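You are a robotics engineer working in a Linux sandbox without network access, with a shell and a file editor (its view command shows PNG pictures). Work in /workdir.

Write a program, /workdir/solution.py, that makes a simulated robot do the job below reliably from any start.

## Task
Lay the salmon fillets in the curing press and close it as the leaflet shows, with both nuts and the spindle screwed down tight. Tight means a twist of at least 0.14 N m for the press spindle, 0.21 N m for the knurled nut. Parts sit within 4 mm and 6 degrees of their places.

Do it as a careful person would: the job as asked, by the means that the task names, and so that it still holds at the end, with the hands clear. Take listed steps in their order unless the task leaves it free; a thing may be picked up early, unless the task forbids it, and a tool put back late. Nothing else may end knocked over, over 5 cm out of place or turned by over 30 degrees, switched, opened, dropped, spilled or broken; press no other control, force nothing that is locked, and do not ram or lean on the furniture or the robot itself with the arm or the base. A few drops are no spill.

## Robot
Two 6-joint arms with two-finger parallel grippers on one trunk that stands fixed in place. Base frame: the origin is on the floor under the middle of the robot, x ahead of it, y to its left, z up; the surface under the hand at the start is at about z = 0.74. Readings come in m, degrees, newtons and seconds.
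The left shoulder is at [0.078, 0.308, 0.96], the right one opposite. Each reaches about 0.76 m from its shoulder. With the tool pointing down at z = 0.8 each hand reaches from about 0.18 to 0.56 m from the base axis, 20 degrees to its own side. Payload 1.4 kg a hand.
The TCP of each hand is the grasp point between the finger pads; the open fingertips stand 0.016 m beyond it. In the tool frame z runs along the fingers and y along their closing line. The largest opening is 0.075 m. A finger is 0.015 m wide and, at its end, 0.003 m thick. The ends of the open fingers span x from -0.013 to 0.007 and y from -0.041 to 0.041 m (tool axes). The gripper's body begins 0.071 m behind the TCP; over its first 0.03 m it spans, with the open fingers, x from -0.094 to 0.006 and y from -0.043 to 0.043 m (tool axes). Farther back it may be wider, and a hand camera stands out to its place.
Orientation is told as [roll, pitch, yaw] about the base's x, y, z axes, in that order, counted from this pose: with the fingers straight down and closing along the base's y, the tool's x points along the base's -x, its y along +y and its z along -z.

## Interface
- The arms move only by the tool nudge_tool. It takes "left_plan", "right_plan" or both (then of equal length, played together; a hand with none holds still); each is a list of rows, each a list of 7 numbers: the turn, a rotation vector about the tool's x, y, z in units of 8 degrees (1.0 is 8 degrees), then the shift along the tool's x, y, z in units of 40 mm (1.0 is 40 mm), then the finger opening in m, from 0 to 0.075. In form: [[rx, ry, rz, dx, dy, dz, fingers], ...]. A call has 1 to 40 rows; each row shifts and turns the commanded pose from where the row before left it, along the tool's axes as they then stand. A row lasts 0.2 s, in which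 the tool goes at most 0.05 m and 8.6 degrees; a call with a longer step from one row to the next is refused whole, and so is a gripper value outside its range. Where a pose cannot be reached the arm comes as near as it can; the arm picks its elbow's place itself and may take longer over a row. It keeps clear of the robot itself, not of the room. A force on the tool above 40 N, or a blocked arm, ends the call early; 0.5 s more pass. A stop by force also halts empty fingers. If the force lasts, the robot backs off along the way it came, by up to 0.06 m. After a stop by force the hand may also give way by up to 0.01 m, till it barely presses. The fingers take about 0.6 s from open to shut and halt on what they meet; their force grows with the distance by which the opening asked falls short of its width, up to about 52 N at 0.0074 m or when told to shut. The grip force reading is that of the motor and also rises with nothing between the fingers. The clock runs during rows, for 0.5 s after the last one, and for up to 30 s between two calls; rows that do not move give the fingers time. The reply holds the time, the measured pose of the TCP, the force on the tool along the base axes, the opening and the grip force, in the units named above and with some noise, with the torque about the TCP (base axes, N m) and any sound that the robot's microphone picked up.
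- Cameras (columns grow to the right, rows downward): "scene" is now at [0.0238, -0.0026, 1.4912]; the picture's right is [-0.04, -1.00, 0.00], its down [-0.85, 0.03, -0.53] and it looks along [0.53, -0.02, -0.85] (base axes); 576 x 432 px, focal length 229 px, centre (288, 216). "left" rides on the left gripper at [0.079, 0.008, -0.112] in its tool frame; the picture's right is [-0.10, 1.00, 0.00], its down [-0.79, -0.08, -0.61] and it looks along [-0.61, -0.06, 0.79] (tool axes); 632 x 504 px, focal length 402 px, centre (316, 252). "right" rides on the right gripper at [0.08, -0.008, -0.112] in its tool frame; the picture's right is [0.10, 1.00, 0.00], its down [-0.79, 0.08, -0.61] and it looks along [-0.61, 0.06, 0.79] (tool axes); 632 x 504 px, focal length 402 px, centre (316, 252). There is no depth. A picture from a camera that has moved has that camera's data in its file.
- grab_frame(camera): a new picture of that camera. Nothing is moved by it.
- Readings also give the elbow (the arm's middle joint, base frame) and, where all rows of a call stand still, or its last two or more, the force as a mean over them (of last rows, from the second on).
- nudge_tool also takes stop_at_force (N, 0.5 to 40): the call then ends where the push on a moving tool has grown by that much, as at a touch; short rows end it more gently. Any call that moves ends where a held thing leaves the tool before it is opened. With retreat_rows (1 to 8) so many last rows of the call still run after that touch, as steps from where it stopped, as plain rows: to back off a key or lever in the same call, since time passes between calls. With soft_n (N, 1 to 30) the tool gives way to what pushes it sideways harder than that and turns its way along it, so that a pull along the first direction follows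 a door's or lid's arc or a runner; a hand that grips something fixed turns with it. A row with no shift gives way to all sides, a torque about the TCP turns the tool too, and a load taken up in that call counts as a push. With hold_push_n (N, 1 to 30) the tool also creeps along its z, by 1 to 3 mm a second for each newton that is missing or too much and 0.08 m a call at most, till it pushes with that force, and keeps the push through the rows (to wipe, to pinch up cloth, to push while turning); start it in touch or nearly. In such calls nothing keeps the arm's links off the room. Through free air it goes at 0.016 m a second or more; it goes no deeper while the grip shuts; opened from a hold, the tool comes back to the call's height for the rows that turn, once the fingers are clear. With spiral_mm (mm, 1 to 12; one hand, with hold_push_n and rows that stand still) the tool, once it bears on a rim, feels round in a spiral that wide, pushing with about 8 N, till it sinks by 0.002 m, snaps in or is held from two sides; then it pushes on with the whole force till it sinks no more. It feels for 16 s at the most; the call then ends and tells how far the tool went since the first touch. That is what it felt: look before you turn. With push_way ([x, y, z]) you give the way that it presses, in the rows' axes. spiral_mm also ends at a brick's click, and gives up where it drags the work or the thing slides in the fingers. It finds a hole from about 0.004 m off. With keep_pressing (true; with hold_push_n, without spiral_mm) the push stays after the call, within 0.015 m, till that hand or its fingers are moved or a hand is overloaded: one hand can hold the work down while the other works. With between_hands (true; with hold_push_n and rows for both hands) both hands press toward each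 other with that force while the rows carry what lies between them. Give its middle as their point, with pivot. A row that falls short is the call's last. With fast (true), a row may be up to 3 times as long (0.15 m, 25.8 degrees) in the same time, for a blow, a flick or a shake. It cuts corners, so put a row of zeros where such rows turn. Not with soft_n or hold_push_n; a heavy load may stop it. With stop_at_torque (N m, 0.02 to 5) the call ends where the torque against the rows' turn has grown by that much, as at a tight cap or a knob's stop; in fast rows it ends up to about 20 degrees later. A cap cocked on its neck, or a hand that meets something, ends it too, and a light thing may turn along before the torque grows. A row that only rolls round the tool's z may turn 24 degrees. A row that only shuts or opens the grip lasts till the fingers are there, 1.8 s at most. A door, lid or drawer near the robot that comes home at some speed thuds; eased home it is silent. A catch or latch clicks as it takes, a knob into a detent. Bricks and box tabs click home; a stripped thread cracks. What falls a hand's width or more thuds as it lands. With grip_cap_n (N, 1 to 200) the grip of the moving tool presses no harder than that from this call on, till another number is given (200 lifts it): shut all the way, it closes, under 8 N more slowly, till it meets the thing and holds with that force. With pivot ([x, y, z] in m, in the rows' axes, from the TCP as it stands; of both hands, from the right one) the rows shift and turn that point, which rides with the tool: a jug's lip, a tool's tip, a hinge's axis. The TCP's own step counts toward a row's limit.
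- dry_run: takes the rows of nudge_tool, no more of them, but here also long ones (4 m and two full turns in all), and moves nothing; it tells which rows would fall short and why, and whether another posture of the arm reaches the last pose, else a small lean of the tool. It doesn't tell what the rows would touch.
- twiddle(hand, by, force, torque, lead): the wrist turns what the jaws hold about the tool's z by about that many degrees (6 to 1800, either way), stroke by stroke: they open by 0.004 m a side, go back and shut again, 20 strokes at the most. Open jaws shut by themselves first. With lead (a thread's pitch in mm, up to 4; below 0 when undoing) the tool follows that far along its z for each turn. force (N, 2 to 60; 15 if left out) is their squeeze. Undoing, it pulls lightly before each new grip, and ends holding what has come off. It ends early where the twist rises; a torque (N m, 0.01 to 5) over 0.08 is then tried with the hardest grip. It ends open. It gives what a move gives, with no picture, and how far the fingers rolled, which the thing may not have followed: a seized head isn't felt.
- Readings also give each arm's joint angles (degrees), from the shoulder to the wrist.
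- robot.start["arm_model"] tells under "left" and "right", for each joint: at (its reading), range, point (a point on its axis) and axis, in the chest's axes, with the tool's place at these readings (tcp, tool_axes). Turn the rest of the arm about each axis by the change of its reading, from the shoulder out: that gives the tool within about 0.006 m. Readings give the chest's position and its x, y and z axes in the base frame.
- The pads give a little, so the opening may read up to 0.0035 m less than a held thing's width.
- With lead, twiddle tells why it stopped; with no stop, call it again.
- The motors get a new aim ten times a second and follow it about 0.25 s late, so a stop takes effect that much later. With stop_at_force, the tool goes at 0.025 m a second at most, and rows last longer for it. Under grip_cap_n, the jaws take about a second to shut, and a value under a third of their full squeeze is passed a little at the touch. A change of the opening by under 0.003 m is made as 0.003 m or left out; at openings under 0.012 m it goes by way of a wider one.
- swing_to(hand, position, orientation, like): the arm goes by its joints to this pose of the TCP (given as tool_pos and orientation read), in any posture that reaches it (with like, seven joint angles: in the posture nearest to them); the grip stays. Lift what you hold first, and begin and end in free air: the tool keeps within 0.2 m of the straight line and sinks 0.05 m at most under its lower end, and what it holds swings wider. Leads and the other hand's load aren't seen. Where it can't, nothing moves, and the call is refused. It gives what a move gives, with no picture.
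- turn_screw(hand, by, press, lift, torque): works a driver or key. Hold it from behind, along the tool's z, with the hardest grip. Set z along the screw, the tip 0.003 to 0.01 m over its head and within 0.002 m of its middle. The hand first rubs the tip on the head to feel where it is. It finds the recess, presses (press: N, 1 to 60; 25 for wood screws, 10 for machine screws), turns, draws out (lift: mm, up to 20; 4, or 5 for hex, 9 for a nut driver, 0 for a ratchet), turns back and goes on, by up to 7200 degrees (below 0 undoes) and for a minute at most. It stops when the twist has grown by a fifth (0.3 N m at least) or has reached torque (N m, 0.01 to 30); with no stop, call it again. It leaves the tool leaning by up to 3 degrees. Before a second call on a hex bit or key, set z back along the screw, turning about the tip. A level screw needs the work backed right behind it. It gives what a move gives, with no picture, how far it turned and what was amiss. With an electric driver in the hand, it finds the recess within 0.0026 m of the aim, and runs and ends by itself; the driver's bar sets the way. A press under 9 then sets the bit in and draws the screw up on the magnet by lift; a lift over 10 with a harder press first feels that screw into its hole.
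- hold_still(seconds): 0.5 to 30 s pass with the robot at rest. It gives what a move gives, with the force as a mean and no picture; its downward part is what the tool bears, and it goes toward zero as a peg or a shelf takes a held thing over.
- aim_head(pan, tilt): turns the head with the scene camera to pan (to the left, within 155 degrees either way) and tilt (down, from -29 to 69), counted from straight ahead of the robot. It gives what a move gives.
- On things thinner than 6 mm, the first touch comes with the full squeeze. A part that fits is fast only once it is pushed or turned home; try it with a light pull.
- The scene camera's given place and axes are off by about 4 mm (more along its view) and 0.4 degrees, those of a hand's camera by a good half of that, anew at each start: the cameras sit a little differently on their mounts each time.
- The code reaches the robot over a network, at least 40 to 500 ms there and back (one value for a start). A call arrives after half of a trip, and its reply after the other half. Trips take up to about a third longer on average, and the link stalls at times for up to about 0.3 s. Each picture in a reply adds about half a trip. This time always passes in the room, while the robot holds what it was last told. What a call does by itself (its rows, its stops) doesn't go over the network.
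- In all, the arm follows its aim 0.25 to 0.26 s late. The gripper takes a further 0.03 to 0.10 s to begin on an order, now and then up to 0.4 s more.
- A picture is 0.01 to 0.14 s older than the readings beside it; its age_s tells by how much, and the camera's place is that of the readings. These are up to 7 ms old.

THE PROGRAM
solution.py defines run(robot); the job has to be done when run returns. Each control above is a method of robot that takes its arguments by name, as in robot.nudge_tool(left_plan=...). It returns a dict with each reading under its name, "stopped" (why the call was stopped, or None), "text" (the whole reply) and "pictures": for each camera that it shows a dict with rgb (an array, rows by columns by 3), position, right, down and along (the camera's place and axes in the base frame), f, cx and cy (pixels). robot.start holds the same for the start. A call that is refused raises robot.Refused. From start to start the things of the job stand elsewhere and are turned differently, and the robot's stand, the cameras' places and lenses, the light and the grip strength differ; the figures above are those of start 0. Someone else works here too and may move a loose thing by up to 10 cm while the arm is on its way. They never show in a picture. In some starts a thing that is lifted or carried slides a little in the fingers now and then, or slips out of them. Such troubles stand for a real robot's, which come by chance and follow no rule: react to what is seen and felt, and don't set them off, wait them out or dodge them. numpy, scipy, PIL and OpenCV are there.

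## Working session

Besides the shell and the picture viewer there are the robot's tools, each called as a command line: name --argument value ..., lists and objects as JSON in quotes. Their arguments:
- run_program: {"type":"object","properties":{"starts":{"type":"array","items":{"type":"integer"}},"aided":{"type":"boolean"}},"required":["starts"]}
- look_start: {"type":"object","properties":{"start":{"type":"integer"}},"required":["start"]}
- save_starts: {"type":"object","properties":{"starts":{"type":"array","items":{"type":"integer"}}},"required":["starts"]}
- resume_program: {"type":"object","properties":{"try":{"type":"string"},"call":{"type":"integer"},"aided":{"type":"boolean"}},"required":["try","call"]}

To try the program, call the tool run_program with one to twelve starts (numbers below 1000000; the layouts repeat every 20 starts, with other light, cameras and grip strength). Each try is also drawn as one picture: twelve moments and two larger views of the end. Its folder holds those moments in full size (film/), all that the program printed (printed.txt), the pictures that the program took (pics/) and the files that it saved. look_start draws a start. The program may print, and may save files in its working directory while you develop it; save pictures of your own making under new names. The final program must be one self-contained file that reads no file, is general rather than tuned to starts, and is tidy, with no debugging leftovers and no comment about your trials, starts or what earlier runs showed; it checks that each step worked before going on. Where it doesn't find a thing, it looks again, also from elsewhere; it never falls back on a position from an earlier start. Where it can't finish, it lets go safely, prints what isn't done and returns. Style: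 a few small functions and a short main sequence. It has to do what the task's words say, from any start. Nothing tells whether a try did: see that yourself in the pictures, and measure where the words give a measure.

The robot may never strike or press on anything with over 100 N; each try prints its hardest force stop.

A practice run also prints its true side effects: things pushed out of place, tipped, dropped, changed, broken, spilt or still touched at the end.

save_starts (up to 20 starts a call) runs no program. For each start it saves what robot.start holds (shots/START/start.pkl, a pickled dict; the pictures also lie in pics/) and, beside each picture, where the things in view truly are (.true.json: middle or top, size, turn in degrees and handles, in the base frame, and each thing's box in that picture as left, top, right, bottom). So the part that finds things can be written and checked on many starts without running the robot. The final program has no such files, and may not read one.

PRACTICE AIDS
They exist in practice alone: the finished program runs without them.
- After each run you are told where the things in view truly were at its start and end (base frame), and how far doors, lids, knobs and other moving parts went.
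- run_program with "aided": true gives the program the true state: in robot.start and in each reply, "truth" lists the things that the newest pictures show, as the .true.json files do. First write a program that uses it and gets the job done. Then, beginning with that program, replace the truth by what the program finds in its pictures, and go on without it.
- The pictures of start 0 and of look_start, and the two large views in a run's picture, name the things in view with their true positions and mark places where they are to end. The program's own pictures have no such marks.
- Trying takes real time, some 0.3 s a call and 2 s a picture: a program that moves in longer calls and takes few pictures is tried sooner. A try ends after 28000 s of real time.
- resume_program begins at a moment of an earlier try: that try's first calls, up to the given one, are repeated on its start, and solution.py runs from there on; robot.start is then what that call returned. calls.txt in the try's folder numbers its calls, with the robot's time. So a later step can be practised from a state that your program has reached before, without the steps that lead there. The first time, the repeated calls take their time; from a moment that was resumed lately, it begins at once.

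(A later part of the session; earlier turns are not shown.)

View /workdir/pics/a.png

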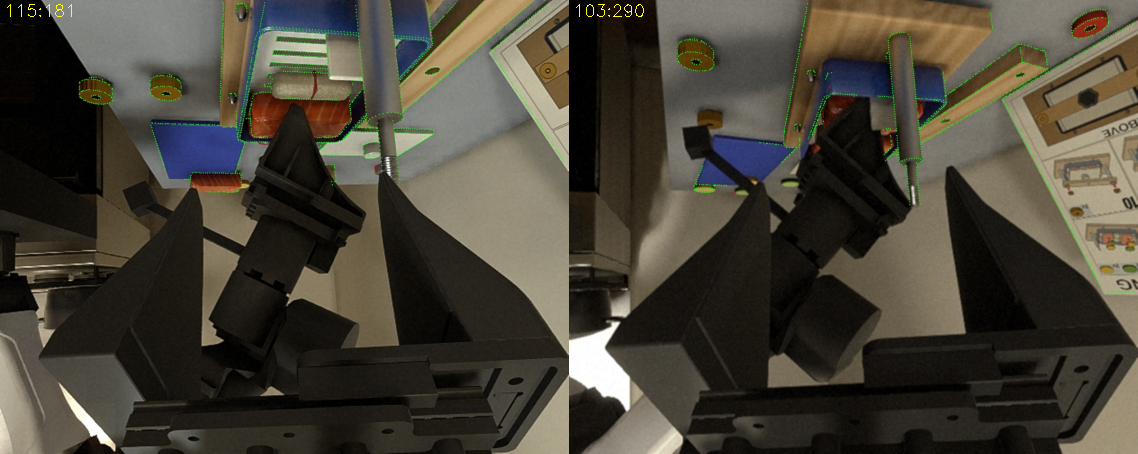

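```bash
cd /workdir && ls && wc -l src/* && cat build.sh && cat x0.py && cat audit.py
```

```text
armdata.pkl
armfit.pkl
armfit2.pkl
armfit3.pkl
audit.py
base.py
body.pkl
build.sh
cal.py
calib.pkl
dev.py
dims.py
e1.py
e2.py
e3.py
e4.py
e5.py
ed.py
errs.py
ev.sh
finger.pkl
fits.pkl
hue.pkl
kin.py
lg.sh
lib.py
lk.py
m.sh
main0.py
mock.py
mont.py
mount.pkl
noise.pkl
o1.txt
o2.txt
pics
poses.pkl
rec.py
rp.py
runs
shots
slips.py
solution.py
src
src_v1
src_v10
src_v2
src_v3
src_v4
src_v5
src_v6
src_v7
src_v8
src_v9
st.sh
start0
t1.py
t10.py
t11.py
t12.py
t13.py
t14.py
t15.py
t16.py
t17.py
t18.py
t19.py
t2.py
t20.py
t21.py
t22.py
t23.py
t24.py
t26.py
t27.py
t28.py
t29.py
t3.py
t30.py
t31.py
t32.py
t33.py
t34.py
t35.py
t36.py
t37.py
t38.py
t39.py
t4.py
t40.py
t41.py
t42.py
t43.npy
t43.py
t44.py
t45.py
t46.py
t47.py
t48.py
t49.py
t5.py
t50.py
t51.py
t52.py
t53.py
t54.py
t55.py
t56.py
t57.py
t58.py
t59.py
t6.py
t60.py
t61.py
t62.py
t63.py
t64.py
t65.py
t66.py
t67.py
t68.py
t69.py
t7.py
t70.py
t71.py
t72.py
t73.py
t74.py
t75.py
t76.py
t77.py
t78.py
t79.py
t8.py
t80.py
t81.py
t82.py
t83.py
t84.py
t85.py
t86.py
t87.py
t88.py
t89.py
t9.py
tr.py
track.py
vis.py
x0.py
x1.py
x10.py
x11.py
x12.py
x13.py
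x14.py
x2.py
x3.py
x4.py
x5.py
x6.py
x7.py
x8.py
x9.py
   269 src/a_geom.py
   256 src/b_see.py
   159 src/c_arm.py
   240 src/d_world.py
   152 src/e_move.py
   385 src/f_plan.py
   166 src/g_cell.py
   242 src/h_skill.py
   105 src/i_screw.py
   114 src/m_main.py
  2088 total
#!/bin/bash
# build.sh [experiment.py]: dev build; with "final" the plain program
cd /workdir
if [ "$1" = final ]; then cat src/*.py > solution.py; else (echo "import os; os.environ['OMP_NUM_THREADS']=os.environ['OPENBLAS_NUM_THREADS']='1'"; cat src/*.py dev.py $1) > solution.py; fi
python3 -c "import ast;ast.parse(open('solution.py').read())" && wc -l solution.py
"""audit.py RUN [start name]: true offsets (mm) of the parts from their seats at their last sighting; or one part's history"""
import sys,glob,pickle,numpy as np
SE={'curing dish':[(0,0)],'drain rack':[(0,0)],'juniper sachet':[(0,0)],'salmon fillet':[(46,0),(-46,0)],'cucumber slice':[(46,-23),(-46,23)],'lemon slice':[(46,23),(-46,-23)],'press plate':[(0,0)],'thrust cap':[(0,0)],'press beam':[(0,0)]}
def hist(d):
    b=None
    for f in sorted(glob.glob(d+'/rec/*.pkl')):
        T=pickle.load(open(f,'rb'))['truth'] or []
        for t in T:
            if t['name']=='press base': b=t
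        if not b: continue
        a=np.radians(b['yaw']); R=np.array([[np.cos(a),np.sin(a)],[-np.sin(a),np.cos(a)]])
        for t in T:
            p=R@(np.subtract(t['centre'],b['centre'])[:2])*1000
            for i,s in enumerate(SE.get(t['name'],[])):
                if np.hypot(*(p-s))<25 and t['centre'][2]<(.88 if 'beam' in t['name'] else .84): yield int(f[-8:-4]),t['name'],i,p-s,(t['yaw']-b['yaw']+45)%90-45,t['tilt'],t['centre'][2],b
r=int(sys.argv[1]) if __name__=='__main__' else 0
if not r: pass
elif len(sys.argv)>2:
    last={}
    for c,n,i,p,y,tl,z,b in hist(f'runs/{r:03d}_start{sys.argv[2]}'):
        if any(k in n for k in sys.argv[3:]):
            s=f'{p.round().astype(int)} y{y:.0f} t{tl} z{z*1000-740:.0f}'
            if last.get((n,i))!=s: last[n,i]=s; print(c,n.replace(' slice','').split()[-1][:4]+str(i),s,end='; ')
    print()
else:
    for d in sorted(glob.glob(f'runs/{r:03d}_start*'),key=lambda d:int(d.split('start')[1])):
        L={(n,i):(p,y,tl) for c,n,i,p,y,tl,z,b in hist(d)}
        print(d.split('start')[1],' '.join(f"{n.replace(' slice','').split()[-1][:3]} {np.hypot(*L[n,i][0]):.1f}"+(f'/y{L[n,i][1]:.0f}' if abs(L[n,i][1])>3 and 'slice' not in n and 'cap' not in n else '')+(f'/t{L[n,i][2]}' if L[n,i][2]>2 else '') for n in SE for i in (0,1) if (n,i) in L))
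```

```bash
cd /workdir && cat src/m_main.py src/h_skill.py
```

```text
# ---------------------------------------------------------------- the job

class Task:
    """A part's seat on its support (mm), the height over it at which the part enters, and the twist that it needs.
    A screw's seat is where its thread begins."""

    def __init__(self, kind, support, x, y, z, turn=0, entry=0, torque=0):
        self.kind, self.support, self.seat = kind, support, shift(x / 1000, y / 1000, z / 1000) @ spin('z', turn)
        self.entry, self.hover, self.torque = entry / 1000, max(entry + 15, 30) / 1000, torque
        self.thing, self.tried = None, []

    def goal(self):
        return self.support.pose @ self.seat

    @property
    def tolerance(self):
        """How far off its seat the part may be left; the margin for errors of sight shrinks with each attempt."""
        return min(.004, .003 + .0003 * max(0, len(self.tried) - 1))

    def met_by(self, thing, within=.003):
        """Whether the thing is in this place. A fitted part is when it has come down."""
        off = inv(self.goal()) @ thing.pose
        height = max(off[2, 3], 0) if self.torque else abs(off[2, 3])
        turn = wrap(heading(off[:3, 0]), 180) * (self.kind.period == 180)
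        return norm(off[:2, 3]) < within * (1 + (self.kind in FITTED)) and height < within and abs(turn) < 4.5 and lean(off) < 5


def leaflet(cell):
    """The leaflet's steps, each with its parts."""
    base, plate = cell.base, cell.stock[STOCK.index(PLATE)]
    return [[Task(DISH, base, 0, 0, 24, entry=6)], [Task(RACK, base, 0, 0, 28, entry=32)],
            [Task(SACHET, base, 0, 0, 36, 90), *(Task(FILLET, base, end * 46, 0, 36, 90, 18) for end in ENDS)],
            [Task(kind, base, x, y, 62) for kind, x, y in
             ((CUCUMBER, 46, -23), (LEMON, -46, -23), (LEMON, 46, 23), (CUCUMBER, -46, 23))],
            [Task(PLATE, base, 0, 0, 72, entry=14)], [Task(CAP, plate, 0, 0, 17.5, entry=8.5)],
            [Task(BEAM, base, 0, 0, 128.2, entry=36)],
            [Task(COLLAR, base, end * STUD_X, 0, 148.2, entry=16) for end in ENDS],
            [Task(NUT, base, end * STUD_X, 0, 164, torque=.21) for end in ENDS],
            [Task(SPINDLE, base, 0, 0, 128.2, entry=21, torque=.14)]]


def advance(cell, thing, task):
    """Puts the thing in its place, or if no grip allows that, somewhere handier."""
    world, pose = cell.world, thing.pose
    if grip := choose(world, thing, pose, placings(world, cell.arms, thing, pose, task)):
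        take(cell, thing, grip)
        task.tried.append((grip.arm, grip.final))
        put(cell, grip.arm, task)
    elif grip := choose(world, thing, pose, grips(cell.arms, thing.kind, pose, True)):
        take(cell, thing, grip)
        set_down(cell, grip.arm, task)
    elif pose[2, 3] < TABLE + .02:
        draw(cell, thing)
    else:
        task.tried.append((None, None))
        raise Trouble(f'the {thing.kind.name} cannot be gripped')


def install(cell, task):
    """Works at a part until a look shows it in its place."""
    if task.thing and task.met_by(task.thing, task.tolerance + .0008):
        return
    thing, task.thing = task.thing, None
    if thing:
        cell.world.hand_over(thing, None, thing.pose, spread(1, 1))
    for _ in range(36):
        try:
            empty_hands(cell, task)
            thing = cell.locate(task.kind, task.goal()[:3, 3])
            share = inspect(cell, thing)
            if task.met_by(thing, task.tolerance):
                task.thing = thing
                return cell.world.hand_over(thing, cell.base, thing.pose, spread(.5, .5))
            if thing.fallen or share < .8 and thing.pose[2, 3] < TABLE + .02:
                if cell.world.find(cell.last, thing, thing.pose[:3, 3], share + .06):
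                    inspect(cell, thing)
            advance(cell, thing, task)
        except Trouble as trouble:
            print(f'{task.kind.name}: {trouble}')
    empty_hands(cell, task)
    raise Trouble(f'the {task.kind.name} is not in its place')


def fasten(cell, task):
    """Works at a screw until it is tight."""
    for _ in range(4):
        install(cell, task)
        try:
            return tighten(cell, task)
        except Trouble as trouble:
            print(f'{task.kind.name}: {trouble}')
    raise Trouble(f'the {task.kind.name} is not tight')


def run(robot):
    cell = Cell(robot)
    steps = leaflet(cell)
    try:
        cell.survey()
        while steps:
            # Twice round, as a part may nudge its neighbour.
            for task in steps[0] * 2:
                install(cell, task)
            for task in steps[0]:
                if task.torque:
                    fasten(cell, task)
            steps.pop(0)
        print('The press is packed and screwed down.')
    except Trouble as trouble:
        print(f'Stopped, as {trouble}. Not done:', ', '.join(task.kind.name for step in steps for task in step))
    with contextlib.suppress(Trouble):
        cell.clear()


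# ---------------------------------------------------------------- taking and putting

# Soft parts are squeezed no harder than this (N). Fitted parts go on or into another with little play.
SOFT = {FILLET: 6, LEMON: 2, CUCUMBER: 2, SACHET: 5}
FITTED = (CAP, BEAM, COLLAR, NUT, SPINDLE)
CROSS = np.array([[1, 0, 0], [-1, 0, 0], [0, 1, 0], [0, -1, 0]])
FINGERTIPS = [0, 0, .01] + .025 * CROSS
DITHER = [(0, 0), (0, 0), (.001, 0), (-.0005, .0009), (-.0005, -.0009), (-.0015, 0), (.0008, .0013), (.0008, -.0013)]


def confirm(cell, arm, thing):
    """Looks whether the thing still lies where it was. Gives how well it fits."""
    before = thing.pose
    share = cell.look(arm, thing).get(thing, 1)
    if share < .45 and not thing.carrier:
        cell.world.forget(thing)
        thing.fallen = True
        raise Trouble(f'the {thing.kind.name} is not where it was')
    if thing.kind.distance(apply(inv(before) @ thing.pose, thing.kind.skin)).max() > .008:
        raise Trouble(f'the {thing.kind.name} has moved')
    return share


def inspect(cell, thing):
    """Takes a close look at a thing, with the hand that is there already or else the one on its side."""
    arm = cell.out if norm(cell.out.tool[:3, 3] - thing.pose[:3, 3]) < .2 else cell.arms[int(thing.pose[1, 3] < cell.base.pose[1, 3])]
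    cell.park(arm.other)
    cell.out = arm
    cell.watch(arm, thing)
    return confirm(cell, arm, thing)


def approach(cell, arm, thing, tool, opening, stops=(0,)):
    """Brings the tool down to a pose that counts from the thing, with a look and a trim at some heights over it."""
    cell.go(arm, above(arm, thing.pose @ tool, HOVER), opening)
    confirm(cell, arm, thing)
    arm.trim(above(arm, thing.pose @ tool, HOVER), FINGERTIPS, .0022)
    for height in stops:
        arm.glide(above(arm, thing.pose @ tool, height), .008)
        confirm(cell, arm, thing)
        arm.trim(above(arm, thing.pose @ tool, height), FINGERTIPS, .0015)


def rise(arm, height=HOVER):
    arm.follow(climb(arm, arm.tool, arm.tool[2, 3] + height) or [arm.q], .01)


def take(cell, thing, grip):
    arm, narrow = grip.arm, grip.opening < grip.width + grip.slant + .01
    approach(cell, arm, thing, grip.tool, grip.opening, (grip.depth + .005, 0) if narrow else (0,))
    arm.shut(grip_cap_n=SOFT.get(thing.kind, 200))
    if not grip.fits(arm.width):
        arm.let_go(grip.opening)
        rise(arm)
        cell.world.unsettle(thing, 6, 10)
        raise Trouble(f'the fingers have missed the {thing.kind.name}')
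    cell.world.attach(thing, arm, grip.site)
    arm.load, arm.grip, arm.origin = thing, grip, arm.tool
    rise(arm, HOVER + .015 * (thing.kind is SPINDLE))
    check_hold(cell, arm)


def check_hold(cell, arm, witness=False):
    """Measures how the load sits in the hand; the other hand may watch too."""
    thing = arm.load
    cell.world.unsettle(thing, .3, 1.5)
    shares = [cell.look(eye).get(thing) for eye in (arm, arm.other)[:1 + witness]]
    if not arm.grip.fits(arm.width) or max([share for share in shares if share is not None], default=1) < .45:
        raise Trouble(f'the {thing.kind.name} is not in the hand as it should be')


def align(cell, arm, goal, within):
    """Brings the load to a pose, which is reckoned anew after each look."""
    thing = arm.load
    for _ in range(3):
        check_hold(cell, arm, True)
        tool, corners = goal() @ inv(thing.place), apply(thing.place, CROSS * np.maximum(thing.kind.box[1], .02))
        miss = norm(arm.miss(tool, corners), axis=1).max()
        arm.trim(tool, corners, within)
        if miss < within + .002:
            return


def release(cell, arm, z=None):
    """Opens as far as there is room and leaves the load to rest, at the height z if that is known."""
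    thing, space = arm.load, Space(cell.world, arm)
    pose, arm.load = thing.pose, None
    if z is None:
        cell.world.lay(thing, pose, 2, 3)
    else:
        cell.world.hand_over(thing, None, level(pose, z), spread((1.2, 1.2, .6), (.6, .6, 1.5)))
    arm.let_go(arm.grip.width + max(gap for gap in (.003, .005, .009, .014)
                                    if gap < .004 or space.clearances(arm.q, arm.grip.width + gap).min() > .7))
    rise(arm)


def feel(cell, arm, goal, mouth, aside, depth):
    """Lines the load up over the goal and lets a point of it sink that much deeper, with a small wiggle."""
    thing = arm.load
    arm.glide(shift(z=.005) @ goal() @ inv(thing.place), .004)
    align(cell, arm, lambda: shift(*aside, .005) @ goal(), .0014)
    way = apply(goal(), mouth) - apply(thing.pose, mouth) + [*aside, 0]
    wiggle = [depth * np.array([.05 * i * np.cos(i), .05 * i * np.sin(i), -.3 - .07 * i]) for i in range(9)]
    arm.creep(apply(thing.place, mouth), way + [(0, 0, .002), (0, 0, 0), *wiggle, (0, 0, -depth)])
    cell.world.unsettle(cell.base, .7, .7)
    check_hold(cell, arm, True)


def peck(cell, arm, goal, mouth):
    """Lets a point of the load find into its fit, which it enters with the load at the goal.
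    While it still rides high, the hand tries again a little aside."""
    for aside in DITHER:
        feel(cell, arm, goal, mouth, aside, .006)
        if (apply(arm.load.pose, mouth) - apply(goal(), mouth))[2] < -.002:
            return
    raise Trouble(f'the {arm.load.kind.name} does not go on')


def sink(cell, arm, seat):
    """Lowers the load to just over its seat. Gives how high any of it has stayed."""
    thing = arm.load
    arm.glide(seat(.0025) @ inv(thing.place), .005, True)
    check_hold(cell, arm, True)
    return (apply(inv(seat(0)) @ thing.pose, thing.kind.skin) - thing.kind.skin)[:, 2].max()


def lower(cell, arm, seat, entry):
    """Lowers the load into a loose fit; where it rides on the rim, it is lifted and lined up anew."""
    thing = arm.load
    for _ in range(3):
        arm.glide(seat(entry + .006) @ inv(thing.place), .006)
        align(cell, arm, lambda: seat(entry + .006), .0013)
        if sink(cell, arm, seat) < .009:
            corners = apply(thing.place, CROSS * np.maximum(thing.kind.box[1], .02))
            return arm.trim(seat(.002) @ inv(thing.place), corners, .0016)
    raise Trouble(f'the {thing.kind.name} does not go down')


def thread(cell, arm, seat, entry):
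    """Works the load into a close fit, the beam with one end after the other, and slides it down."""
    kind = arm.load.kind
    far = STUD_X / 1000 * (1 if arm.grip.tool[0, 3] < 0 else -1)
    for _ in range(3):
        for x in (far, -far) if kind is BEAM else (0,):
            peck(cell, arm, lambda: seat(entry) @ shift(x) @ spin('y', 2.2 * np.sign(x)) @ shift(-x), [x, 0, 0])
        if any(sink(cell, arm, seat) < least for least in (.009, .009, max(.009, entry - .007))):
            return
    raise Trouble(f'the {kind.name} does not go down')


def put(cell, arm, task):
    """Lowers the load to its seat while the other hand watches."""
    thing, turn = arm.load, arm.grip.final @ inv(arm.grip.tool)

    def seat(z):
        return shift(z=z) @ task.goal() @ turn
    cell.go(arm, seat(task.hover) @ inv(thing.place))
    check_hold(cell, arm)
    ahead = [arm.joints(seat(0) @ spin('z', turn) @ inv(thing.place)) for turn in (0, -30, -60)[:3 if thing.kind is NUT else 1]]
    arm.ahead = [q for q in ahead if q is not None]
    cell.watch(arm.other, thing)
    arm.ahead = []
    align(cell, arm, lambda: seat(task.hover), .0025)
    q = arm.joints(seat(.002) @ inv(thing.place))
    if q is None or Space(cell.world, arm).clearances(q, arm.grip.width).min() < .3:
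        raise Trouble(f'the {thing.kind.name} has shifted in the hand')
    if thing.kind is NUT:
        start_thread(cell, arm, seat)
        return release(cell, arm, thing.pose[2, 3])
    (thread if thing.kind in FITTED else lower)(cell, arm, seat, task.entry)
    release(cell, arm, seat(0)[2, 3])
    cell.look(arm.other)


def put_back(cell, arm):
    """Leaves the load where it was taken, to be sought anew. It goes down the way that it came up."""
    thing = arm.load
    for height in (HOVER, .1, .2, .3):
        with contextlib.suppress(Trouble):
            cell.go(arm, above(arm, arm.origin, height))
            break
    else:
        raise Trouble(f'the {arm.name} arm has no clear way')
    arm.follow((climb(arm, arm.origin, arm.tool[2, 3]) or [arm.q])[::-1], .01)
    with contextlib.suppress(Trouble):
        arm.glide(shift(z=.002) @ arm.origin, .006, True)
    release(cell, arm)
    cell.world.unsettle(thing, 6, 10)


def set_down(cell, arm, task):
    """Lays the load on a free part of the table, or failing that back where it was taken."""
    thing = arm.load
    try:
        check_hold(cell, arm)
        spot = free_spot(cell.world, arm, task)
        cell.go(arm, above(arm, spot @ inv(thing.place), .02))
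        check_hold(cell, arm)
        arm.glide(spot @ inv(thing.place), .006, True)
    except Trouble:
        if not still_held(cell, arm):
            raise
        return put_back(cell, arm)
    release(cell, arm)


def draw(cell, thing):
    """Draws a thing that cannot be gripped closer with the closed fingertips."""
    arm, catch, path, end = choose_pull(cell.world, cell.arms, thing)
    tool = inv(thing.pose) @ catch
    thing.catches.append(path[0])
    approach(cell, arm, thing, tool, 0, (.004,))
    down = shift(z=-.006 if thing.kind is BEAM else -.004) @ thing.pose @ tool
    arm.follow(arm.line(*(shift(*move) @ down for move in path - path[0])), .007, True)
    rise(arm)
    cell.world.lay(thing, end, 10, 10)
    cell.world.forget(thing)
    cell.world.find(arm.view(), thing, end[:3, 3])


def still_held(cell, arm):
    """Feels whether the load is there after a trouble; a lost one is forgotten."""
    arm.shut()
    if not arm.holding:
        thing, arm.load = arm.load, None
        thing.fallen = True
        cell.world.lay(thing, level(thing.pose, TABLE), 10, 10)
        cell.world.forget(thing)
    return arm.holding


def empty_hands(cell, task):
    """Gets both hands empty after a trouble. A load that has reached its place stays there."""
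    for arm in cell.arms:
        if arm.load and still_held(cell, arm):
            cell.look(arm)
            if task.met_by(arm.load):
                release(cell, arm, arm.load.pose[2, 3])
            else:
                set_down(cell, arm, task)
```

```bash
cd /workdir && cat src/a_geom.py src/b_see.py
```

```text
"""Packs the curing press as its leaflet shows and screws it down.

Every part has a small solid model. Its outline is fitted in the pictures, and one Kalman filter keeps the
parts' poses together with the arms' own errors. Grips and paths are chosen by reach and clearance.
Poses are 4x4 matrices in the base frame, lengths are metres (mm in the tables) and angles degrees.
"""
import collections
import contextlib
import copy
import functools
import itertools

import cv2
import numpy as np
from numpy.linalg import inv, norm, solve
from scipy.spatial import KDTree
from scipy.spatial.transform import Rotation

TABLE = .74
UP = np.array([0, 0, 1.])
DOWNWARD = np.diag([-1., 1., -1., 1.])


class Trouble(Exception):
    """A step did not work."""


# ---------------------------------------------------------------- poses

def frame(R=np.eye(3), p=(0, 0, 0)):
    T = np.eye(4)
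    T[:3, :3], T[:3, 3] = R, p
    return T


def shift(x=0., y=0., z=0.):
    return frame(p=(x, y, z))


def spin(axis, degrees):
    T = np.eye(4)
    i, j = {'x': (1, 2), 'y': (2, 0), 'z': (0, 1)}[axis]
    T[i, i] = T[j, j] = np.cos(np.radians(degrees))
    T[j, i] = np.sin(np.radians(degrees))
    T[i, j] = -T[j, i]
    return T


def twist(x):
    """The pose for a shift x[:3] and a rotation vector x[3:] in radians."""
    return frame(cv2.Rodrigues(np.array(x[3:], float))[0], x[:3])


def untwist(T):
    return np.r_[T[:3, 3], Rotation.from_matrix(T[:3, :3]).as_rotvec()]


def adjoint(T):
    R = T[:3, :3]
    return np.block([[R, np.cross(T[:3, 3], R.T).T], [0 * R, R]])


def apply(T, points):
    return np.asarray(points) @ T[:3, :3].T + T[:3, 3]


def heading(v):
    return np.degrees(np.arctan2(v[1], v[0]))


def wrap(degrees, period=360):
    return (degrees + period / 2) % period - period / 2


def lean(T):
    return np.degrees(np.arccos(np.clip(T[2, 2], -1, 1)))


def sideways(T):
    return abs(T[2, 2]) < .7


def bearing(T):
    return heading(T[:3, 2 if sideways(T) else 0])


def level(T, z):
    """T set flat at the height z."""
    return shift(T[0, 3], T[1, 3], z) @ spin('z', heading(T[:3, 0]))


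def between(A, B, steps):
    """Even steps from A, left out, to B."""
    x = untwist(inv(A) @ B)
    return [A @ twist(x * i / steps) for i in range(1, steps + 1)]


def hand_pose(p, azimuth, tilt, roll=0.):
    """The tool at p, leaning from straight down by tilt toward the azimuth, and rolled about itself."""
    return shift(*p) @ spin('z', azimuth) @ spin('y', -tilt) @ spin('z', roll) @ DOWNWARD


def spread(mm, degrees):
    """Standard deviations of a pose."""
    return np.r_[np.ones(3) * mm / 1000, np.radians(np.ones(3) * degrees)]


# ---------------------------------------------------------------- models of the parts

Piece = collections.namedtuple('Piece', 'size marks rounding')


def slab(a, b, z0, z1, marks, r=0., x=0., y=0., rounding=0.):
    """An a by b prism with corners rounded by r and rims by the rounding. Its marks: s solid, t top rim,
    b bottom rim, v sides, h rim of a hole, u of one underneath, o only the outline shows, k six lobes."""
    return Piece(np.array([x, y, a / 2, b / 2, r, z0, z1]) / 1000, marks, rounding / 1000)


def drum(d, z0, z1, marks, x=0., rounding=0., y=0.):
    return slab(d, d, z0, z1, marks, d / 2, x, y, rounding)


def contour(x, y, a, b, r):
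    arc = np.linspace(0, np.pi / 2, 8 if r else 1)
    corners = np.array([[1, 1], [-1, 1], [-1, -1], [1, -1]]) * [a - r, b - r] + [x, y]
    points = np.vstack([c + r * np.c_[np.cos(arc + k * np.pi / 2), np.sin(arc + k * np.pi / 2)]
                        for k, c in enumerate(corners)])
    return points[norm(points - np.roll(points, 1, 0), axis=1) > 1e-6]


def edges_of(size, marks, radius):
    """Rows of point, direction, the two faces' normals, whether it shows only as an outline, and its radius."""
    x, y, a, b, r, z0, z1 = size
    ring = contour(x, y, a - radius, b - radius, r - radius)
    if 'k' in marks:
        angles = np.radians(np.arange(0, 360, 7.5))[:, None]
        ring = np.c_[np.cos(angles), np.sin(angles)] * (a - radius + .0014 * np.cos(6 * angles))
    z0, z1 = z0 + radius, z1 - radius
    sides = np.roll(ring, -1, 0) - ring
    normals = np.c_[sides[:, 1], -sides[:, 0], 0 * sides[:, 0]] / norm(sides, axis=1)[:, None]
    lines = []
    for p, side, n, before in zip(ring, sides, normals, np.roll(normals, 1, 0)):
        if 't' in marks or 'h' in marks:
            lines.append((np.r_[p, z1], np.r_[side, 0], UP, UP if 'h' in marks else n, 'o' in marks))
        if 'b' in marks or 'u' in marks:
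            lines.append((np.r_[p, z0], np.r_[side, 0], -UP, -UP if 'u' in marks else n, 'o' in marks))
        if 'v' in marks:
            lines.append((np.r_[p, z0], UP * (z1 - z0), before, n, r > 0))
    return [np.r_[p + d * (i + .5) / count, d / norm(d), n1, n2, smooth, radius]
            for p, d, n1, n2, smooth in lines for count in [max(1, round(norm(d) / .002))] for i in range(count)]


def faces_of(size):
    """The planes that bound a solid, with a sphere round it."""
    x, y, a, b, r, z0, z1 = size
    angles = np.arange(0, 2 * np.pi, np.pi / (10 if r else 2))
    n = np.c_[np.cos(angles), np.sin(angles), 0 * angles]
    offsets = n[:, :2] @ [x, y] + abs(n[:, :2]) @ [a - r, b - r] + r
    return (np.vstack([n, UP, -UP]), np.r_[offsets, z1, -z0],
            np.array([x, y, (z0 + z1) / 2]), norm([a, b, (z1 - z0) / 2]))


def skin_of(size, step):
    """Points on a solid's top, bottom and sides."""
    x, y, a, b, r, z0, z1 = size
    axes = [np.linspace(lo, hi, 2 + int((hi - lo) / step)) for lo, hi in ((-a, a), (-b, b), (z0, z1))]
    points = np.array(list(itertools.product(*axes)))
    points = points[(abs(points[:, 0]) == a) | (abs(points[:, 1]) == b) | np.isin(points[:, 2], (z0, z1))]
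    core = np.clip(points[:, :2], [r - a, r - b], [a - r, b - r])
    out = points[:, :2] - core
    points[:, :2] = core + out * np.minimum(1, r / (norm(out, axis=1, keepdims=True) + 1e-9)) + [x, y]
    return points


class Kind:
    """A sort of part: its colour, its model and how rough that is (mm), the turn after which it looks the
    same (0 if round), the ways in which it is laid on the table, and those in which a fall may leave it."""

    def __init__(self, name, colour, pieces, period=180, rough=.15, rests=(np.eye(4),), tumbles=()):
        self.name, self.colour, self.period, self.rough = name, colour, period, rough
        self.rests, self.tumbles = rests, tumbles
        self.body, self.bears = pieces[0].size, pieces[0].size[2] > .04
        self.edges = np.array([row for piece in pieces for row in edges_of(*piece)])
        self.solids = np.array([piece.size for piece in pieces if 's' in piece.marks])
        self.faces = [faces_of(size) for size in self.solids]
        self.radius = max(norm(centre) + r for _, _, centre, r in self.faces)
        self.skin = np.vstack([skin_of(size, max(.01, self.radius / 15)) for size in self.solids])
        x, y, a, b, r, z0, z1 = self.body
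        self.core = np.random.default_rng(0).permutation(
            skin_of((x, y, .9 * a, .9 * b, .9 * r, (z0 + z1) / 2, (z0 + z1) / 2), a / 4))[:80]
        self.box = (self.skin.max(0) + self.skin.min(0)) / 2, np.ptp(self.skin, axis=0) / 2

    def stances(self, fallen):
        """The poses in which it may lie at a spot."""
        step = np.clip(.7 / self.radius, 4, 15)
        return [spin('z', turn) @ rest for rest in self.rests + self.tumbles * fallen
                for turn in np.arange(0, 360 if sideways(rest) else self.period or 1, step)
                if self is not LEAFLET or abs(wrap(turn)) < 15]

    def rest_like(self, T):
        """The way to lie that is most like the pose T."""
        rest = min(self.rests + self.tumbles, key=lambda rest: abs(lean(rest) - lean(T)))
        return rest @ spin('z', (180 - heading(T[2])) * sideways(rest))

    def distance(self, points):
        """Signed distance of points in the part's frame from the part."""
        x, y, a, b, r, z0, z1 = self.solids.T[:, :, None]
        dx, dy = abs(points[:, 0] - x) - a + r, abs(points[:, 1] - y) - b + r
        flat = np.hypot(np.maximum(dx, 0), np.maximum(dy, 0)) + np.minimum(np.maximum(dx, dy), 0) - r
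        dz = np.maximum(points[:, 2] - z1, z0 - points[:, 2])
        return (np.hypot(np.maximum(flat, 0), np.maximum(dz, 0)) + np.minimum(np.maximum(flat, dz), 0)).min(0)

    def hides(self, eye, points):
        """Which points the part hides from the eye, all in the part's frame."""
        hidden = np.zeros(len(points), bool)
        length = norm(points - eye, axis=1)
        rays = (points - eye) / length[:, None]
        for normals, offsets, centre, radius in self.faces:
            k = np.flatnonzero(norm(centre - eye) ** 2 - (rays @ (centre - eye)) ** 2 < radius ** 2)
            slope = rays[k] @ normals.T + 1e-12
            t = (offsets - .0003 - normals @ eye) / slope
            enter, leave = np.where(slope < 0, t, 0).max(1), np.where(slope > 0, t, 9).min(1)
            hidden[k] |= enter < np.minimum(leave, length[k] - .0005)
        return hidden


def on_rim(diameter, height):
    return shift(-height / 2000, 0, diameter / 2000) @ spin('y', 90)


def on_head(height):
    return shift(z=height / 1000) @ spin('y', 180)


ENDS = (-1, 1)
STUD_X = 118
BASE = Kind('press base', 'wood', [
    slab(280, 150, 3.6, 24, 'stbv', 2.4, rounding=2.4),
    *(drum(17.9, 24, 128.2, 'stbv', s * STUD_X) for s in ENDS),
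    *(drum(7.7, 128.2, 163, 'sv', s * STUD_X) for s in ENDS),
    *(drum(7.3, 24, 28, 'sbv', s * x, y=y) for s in ENDS for x, y in ((97.4, 0), (60, 64.5), (60, -64.5)))])
DISH = Kind('curing dish', 'blue', [
    slab(184, 118, 5, 35.5, 'tv', 10), slab(180, 113.2, 0, 35.6, 'h', 8.3), slab(180, 114, 0, 4, 's', 9),
    *(slab(170, 2.4, 2, 35.5, 's', y=s * 57.5) for s in ENDS),
    *(slab(2.4, 104, 2, 35.5, 's', x=s * 90.5) for s in ENDS)], rough=.6)
RACK = Kind('drain rack', 'white', [
    slab(172.2, 106.3, 0, 8.3, 'st'), *(slab(5, 79.4, 0, 8.3, 'h', x=16 * i) for i in range(-4, 5)),
    *(slab(3, 32, 8.3, 58, 'stv', x=s * 84) for s in ENDS)])
SACHET = Kind('juniper sachet', 'linen', [slab(70, 22.3, -.3, 18.3, 'stbvo', 7.8, rounding=7.8)], rough=.4)
FILLET = Kind('salmon fillet', 'salmon', [
    slab(93, 47.2, 0, 26.8, 'stvo', 7.9, rounding=2.8), slab(94, 48.3, .9, 26, 'bo', 8.2, rounding=1.6)], rough=.7)
LEMON = Kind('lemon slice', 'yellow', [drum(41.7, .3, 9.7, 'stbv')], 0, .25)
CUCUMBER = Kind('cucumber slice', 'green', [drum(40.9, .3, 9.8, 'stbv')], 0, .25)
PLATE = Kind('press plate', 'white', [slab(156, 103.8, .6, 7.4, 'stbv'), drum(27, 7.4, 25.9, 'stbv')])
CAP = Kind('thrust cap', 'steel', [drum(37.3, .2, 14.1, 'stbv'), drum(31.6, .2, 8.4, 'u')], 0,
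           tumbles=(on_rim(37.3, 14), on_head(14.1)))
BEAM = Kind('press beam', 'wood', [
    slab(272, 38.1, .4, 20, 'stbv'), drum(12.5, 0, 20, 'h'), *(drum(9, 0, 20, 'h', s * STUD_X) for s in ENDS)])
COLLAR = Kind('collar', 'red', [drum(27.7, 1, 8.9, 'stbv'), drum(8.8, 0, 8.9, 'hu')], 0, .25, tumbles=(on_rim(27.7, 9),))
NUT = Kind('knurled nut', 'brass', [
    drum(29.6, 5.1, 16.1, 'stbv'), drum(17.8, 0, 5.1, 'sbv'), drum(8.1, 0, 16.1, 'h'), drum(8.8, 0, 16.1, 'u')],
    0, tumbles=(on_rim(29.6, 21), on_head(16.1)))
LYING = shift(-.06, 0, .0058) @ spin('y', 74)
SPINDLE = Kind('press spindle', 'black', [
    drum(44.9, 59.3, 74, 'stbvok', rounding=2.3), drum(22, 50.1, 59.3, 'sbvo'), drum(11.5, -1, 50.1, 'sbvo', rounding=1.8)],
    60, .4, (LYING, np.eye(4)), (on_head(74),))
BLOCK = Kind('spindle block', 'wood', [slab(60, 60, 0, 33.8, 'stbv'), drum(13.3, 0, 33.8, 'h')], 90, .3)
BOARD = Kind('cutting board', 'blue salmon yellow green', [slab(260, 125, 0, 8, 'st', 3)], rough=1.2)
LEAFLET = Kind('leaflet', 'white', [slab(297, 420, -4, 0, 'st', x=148.5)], 360, 6, (shift(z=.004) @ spin('y', -60),))


# ---------------------------------------------------------------- what is believed, and how surely

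class Belief:
    """The joint covariance of everything that is estimated. Each node corrects itself by a slice of the state."""

    def __init__(self):
        self.nodes, self.cov = [], np.zeros((0, 0))

    def add(self, node, sigma):
        node.at = np.arange(len(sigma)) + len(self.cov)
        self.cov = np.pad(self.cov, (0, len(sigma)))
        self.nodes.append(node)
        self.loosen(node.at, sigma)

    def loosen(self, at, sigma, keep=0.):
        """Keeps only a share of what is known about these states."""
        self.cov[at] *= keep
        self.cov[:, at] *= keep
        self.cov[at, at] += (1 - keep ** 2) * np.square(sigma)

    def reset(self, node, sigma, axes=np.eye(3)):
        """Forgets what was known of a pose; its doubt is now sigma along these axes."""
        self.loosen(node.at, np.zeros(6))
        A = adjoint(frame(axes))
        self.cov[np.ix_(node.at, node.at)] = A @ np.diag(sigma ** 2) @ A.T

    def widen(self, node, sigma):
        self.cov[node.at, node.at] += sigma ** 2

    def fuse(self, H, info, evidence):
        gain = self.cov @ H.T @ inv(np.eye(6) + info @ H @ self.cov @ H.T)
        step = gain @ evidence
        for node in self.nodes:
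            node.correct(step[node.at])
        self.cov -= gain @ info @ H @ self.cov
        self.cov = (self.cov + self.cov.T) / 2


class Thing:
    """A part. Its place counts from its carrier: the hand that holds it, or the base once it is in the press."""

    def __init__(self, kind, place=shift(z=-1)):
        self.kind, self.place, self.carrier = kind, place, None
        self.fallen, self.catches = False, []

    @property
    def held(self):
        return isinstance(self.carrier, Chain)

    @property
    def pose(self):
        return self.carrier.pose @ self.place if self.carrier else self.place

    def sensitivity(self):
        return adjoint(self.pose)

    def correct(self, step):
        self.place = self.place @ twist(step)


class Head:
    """The scene camera."""
    SIGMA = spread((4, 4, 7), .4)

    def __init__(self, belief):
        self.name, self.error, self.told, self.white = 'scene', np.zeros(6), np.eye(4), None
        belief.add(self, self.SIGMA)

    @property
    def camera(self):
        return self.told @ twist(self.error)

    def take_place(self, told):
        self.told = told

    def sensitivity(self):
        return adjoint(self.camera)

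    def correct(self, step):
        self.error += step


# ---------------------------------------------------------------- pictures

# The share of an outline that lies on edges, the error of its pose, and what the picture tells of that error.
Fit = collections.namedtuple('Fit', 'share error info evidence')


def crowd(pixels):
    """How closely points lie together in a picture."""
    return np.exp(-(KDTree(pixels).query(pixels, 8)[0] / 5) ** 2).sum()


class Sight:
    """What the camera of an arm or of the head has in view."""

    def __init__(self, picture, owner):
        self.owner, self.f, self.centre = owner, picture['f'], np.array([picture['cx'], picture['cy']]) - .5
        self.free = np.pad(np.ones(np.array(picture['rgb'].shape[:2]) - 6, np.uint8), 3)

    def pixels(self, points):
        """Where points in the camera's frame show."""
        return points[..., :2] / np.maximum(points[..., 2:], .01) * self.f + self.centre

    def project(self, points):
        """Where points of the room show."""
        return self.pixels(apply(inv(self.owner.camera), points))

    def sample(self, image, pixels):
        x, y = (np.clip(np.round(pixels[..., i]).astype(int), 0, image.shape[1 - i] - 1) for i in (0, 1))
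        return image[y, x]

    def cover(self, points):
        """Masks a convex body, given in the camera's frame."""
        hull = cv2.convexHull(np.round(self.pixels(points)).astype(np.int32))
        cv2.fillConvexPoly(self.free, hull, 0)
        cv2.polylines(self.free, [hull], True, 0, 6)

    def visible(self, points, things):
        """Which points of the room are in plain view."""
        camera = self.owner.camera
        local = apply(inv(camera), points)
        k = np.flatnonzero((local[:, 2] > .03) & (self.sample(self.free, self.pixels(local)) > 0))
        for thing in things:
            if len(k):
                back = inv(thing.pose)
                k = k[~thing.kind.hides(apply(back, camera[:3, 3]), apply(back, points[k]))]
        return k

    def outline(self, thing, things):
        """The thing's edge points in view and their directions, in its own frame."""
        pose, rows = thing.pose, thing.kind.edges
        C = inv(self.owner.camera) @ pose
        points, along, n1, n2 = (rows[:, i:i + 3] for i in (0, 3, 6, 9))
        rays = inv(C)[:3, 3] - points
        first, second = (rays * n1).sum(1) > 0, (rays * n2).sum(1) > 0
        out = np.where((first == second)[:, None], n1 + n2, np.cross(along, rays))
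        out *= (np.sign((out * (n1 + n2)).sum(1)) / (norm(out, axis=1) + 1e-9))[:, None]
        points = points + out * rows[:, 13:]
        k = np.flatnonzero(np.where(rows[:, 12] > 0, first != second, first | second))
        cells = np.round(self.pixels(apply(C, points[k])) / 2.5).astype(int) @ [1, 9999]
        k = k[np.unique(cells, return_index=True)[1]]
        if thing.kind is SPINDLE:
            k = k[~thing.kind.hides(inv(C)[:3, 3], (points + .0042 * out - rays)[k])]
        k = k[self.visible(apply(pose, points[k]), [t for t in things if t is not thing or not rows[0, 12]])]
        return points[k], along[k]

    def trace(self, points, along, C):
        """Pixels, normals, and how the edges move along their normals as the thing shifts and turns."""
        local = apply(C, points)
        pixels = self.pixels(local)
        tangent = self.pixels(local + 1e-4 * along @ C[:3, :3].T) - pixels
        n = tangent[:, ::-1] * [1, -1] / (norm(tangent, axis=1, keepdims=True) + 1e-9)
        g = self.f / local[:, 2:] * np.c_[n, -(n * local[:, :2]).sum(1) / local[:, 2]] @ C[:3, :3]
        return pixels, n, np.c_[g, np.cross(points, g)]

    def promise(self, thing, things):
        """What a picture from here would tell of the thing's pose."""
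        points, along = self.outline(thing, things)
        J = self.trace(points, along, inv(self.owner.camera) @ thing.pose)[2]
        return J.T @ J * self.trust(thing, len(points))

    def trust(self, thing, count):
        """The weight of an outline point. Neighbours err alike, so many of them tell no more than a dozen."""
        blur = thing.kind.rough / 1000 * self.f / norm(thing.pose[:3, 3] - self.owner.camera[:3, 3])
        return 12 / max(count, 40) / (.1 + blur ** 2)


class View(Sight):
    """A picture."""

    def __init__(self, picture, owner):
        super().__init__(picture, owner)
        self.rgb, self.tints = picture['rgb'], None
        U, _, V = np.linalg.svd(np.c_[picture['right'], picture['down'], picture['along']])
        owner.take_place(frame(U @ V, picture['position']))
        smooth = cv2.GaussianBlur(self.rgb.astype(np.float32) + 25, (0, 0), .8)
        grey = smooth.mean(2, keepdims=True)
        self.image = grey + 2 * (smooth - grey)
        gx, gy = (cv2.Sobel(self.image, cv2.CV_32F, *o, scale=.125) / grey for o in ((1, 0), (0, 1)))
        xx, xy, yy = (gx * gx).mean(2), (gx * gy).mean(2), (gy * gy).mean(2)
        size = np.sqrt(xx + yy) + 1e-6
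        self.noise = 1.3 * np.percentile(size * grey[..., 0], 40)
        self.grain = np.dstack([xx - yy, 2 * xy]) / (size * (size + .03))[..., None]

    def blank(self, image, things):
        """The image with the hand and these things wiped out."""
        image = image * self.free
        for thing in things:
            local = apply(inv(self.owner.camera) @ thing.pose, skin_of(thing.kind.body, .02))
            if (local[:, 2] > .03).any():
                cv2.fillConvexPoly(image, cv2.convexHull(self.pixels(local[local[:, 2] > .03]).round().astype(np.int32)), 0)
        return image

    def edges(self, pixels, n, reach):
        """The offset along n to the likeliest edge, and its contrast beyond the picture's noise."""
        d = np.arange(-reach - 1, reach + 1.01, .5)
        line = pixels[:, None] + n[:, None] * d[:, None]
        profile = sum(cv2.remap(self.image, (line + o * n[:, None, ::-1] * [1, -1]).astype(np.float32), None,
                                cv2.INTER_LINEAR, borderMode=cv2.BORDER_REPLICATE) for o in (-1, 0, 1))
        slope = np.sqrt(((profile[:, 2:] - profile[:, :-2]) ** 2).mean(2))
        peak = (slope[:, 1:-1] >= slope[:, 2:]) & (slope[:, 1:-1] > slope[:, :-2])
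        contrast = peak * np.maximum(slope[:, 1:-1] - 3 * self.noise, 0) / profile[:, 2:-2].mean(2)
        i, j = np.arange(len(n)), (np.sqrt(contrast) * np.exp(-(d[2:-2] / reach) ** 2)).argmax(1)
        a, b, c = slope[i, j], slope[i, j + 1], slope[i, j + 2]
        offset = d[j + 2] + .25 * (a - c) / np.minimum(a - 2 * b + c, -1e-9) * peak[i, j]
        return offset, contrast[i, j] * self.sample(self.free, pixels)

    def slide(self, points, along, C, cov, reach):
        """Tries likely poses and shifts in the picture; gives the pixels where the outline lies best on edges."""
        grain = cv2.GaussianBlur(self.grain * self.free[..., None], (0, 0), .8 + reach / 40)
        grain = np.pad(grain, ((reach, reach), (reach, reach), (0, 0)))
        middle = self.pixels(apply(C, points)).mean(0)
        far = np.hypot(*np.ogrid[-reach:reach + 1, -reach:reach + 1]) / reach
        draws = np.random.default_rng(0).multivariate_normal(np.zeros(6), cov, min(reach, 40), check_valid='ignore')
        best = (-np.inf, None)
        for error in [np.zeros(6), *draws]:
            pixels, n, _ = self.trace(points, along, C @ twist(error))
            pixels += middle - pixels.mean(0)
            k = np.flatnonzero(self.sample(self.free, pixels))[::1 + len(n) // 150]
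            score = np.zeros(far.shape)
            for (x, y), (a, b) in zip(np.round(pixels[k]).astype(int), n[k]):
                score += grain[y:y + 2 * reach + 1, x:x + 2 * reach + 1] @ np.float32([a * a - b * b, 2 * a * b])
            score = score / (len(k) + 1) - .06 * far ** 2
            if score.max() > best[0]:
                best = score.max(), pixels + np.unravel_index(score.argmax(), score.shape)[::-1] - reach
        return best[1]

    def refine(self, points, along, C, prior, error, reaches):
        """Draws the outline onto the nearest edges. Lines of it that fall together count only once."""
        for reach in reaches:
            pixels, n, J = self.trace(points, along, C @ twist(error))
            offset, contrast = self.edges(pixels, n, reach)
            weight = np.minimum(contrast / .06, 1) ** 2 / (1 + (offset / (.4 * reach)) ** 2) ** 2
            info = J.T @ (J * weight[:, None])
            evidence = J.T @ (weight * offset) + info @ error
            error = solve(info + prior, evidence)
        alone = min(1, crowd(self.pixels(apply(C, points))) / crowd(pixels))
        return Fit(alone * np.mean(np.minimum(contrast / .03, 1) ** 2 * (abs(offset) < 1.2)), error, info, evidence)

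    def fit(self, points, along, C, cov):
        """Fits an outline whose pose C is off by cov, from where it is and from where it slides to."""
        prior, error = inv(cov), np.zeros(6)
        J = self.trace(points, along, C)[2]
        doubt = np.sqrt(((J @ cov) * J).sum(1).max())
        reaches = (8, 8, 6, 5, 4, 3, 3, 2, 2)[0 if doubt > 8 else 3 if doubt > 3 else 5:]
        fits = [self.refine(points, along, C, prior, error, reaches)]
        if doubt > 1.2 and fits[0].share < .93:
            goal = self.slide(points, along, C, cov, int(min(3 * doubt + 2, 90)))
            for _ in range(3):
                pixels, n, J = self.trace(points, along, C @ twist(error))
                error = error + solve(J.T @ J + prior, J.T @ ((goal - pixels) * n).sum(1) - prior @ error)
            fits.append(self.refine(points, along, C, prior, error, reaches))
        return max(fits, key=lambda fit: fit.share - .003 * fit.error @ prior @ fit.error)
```

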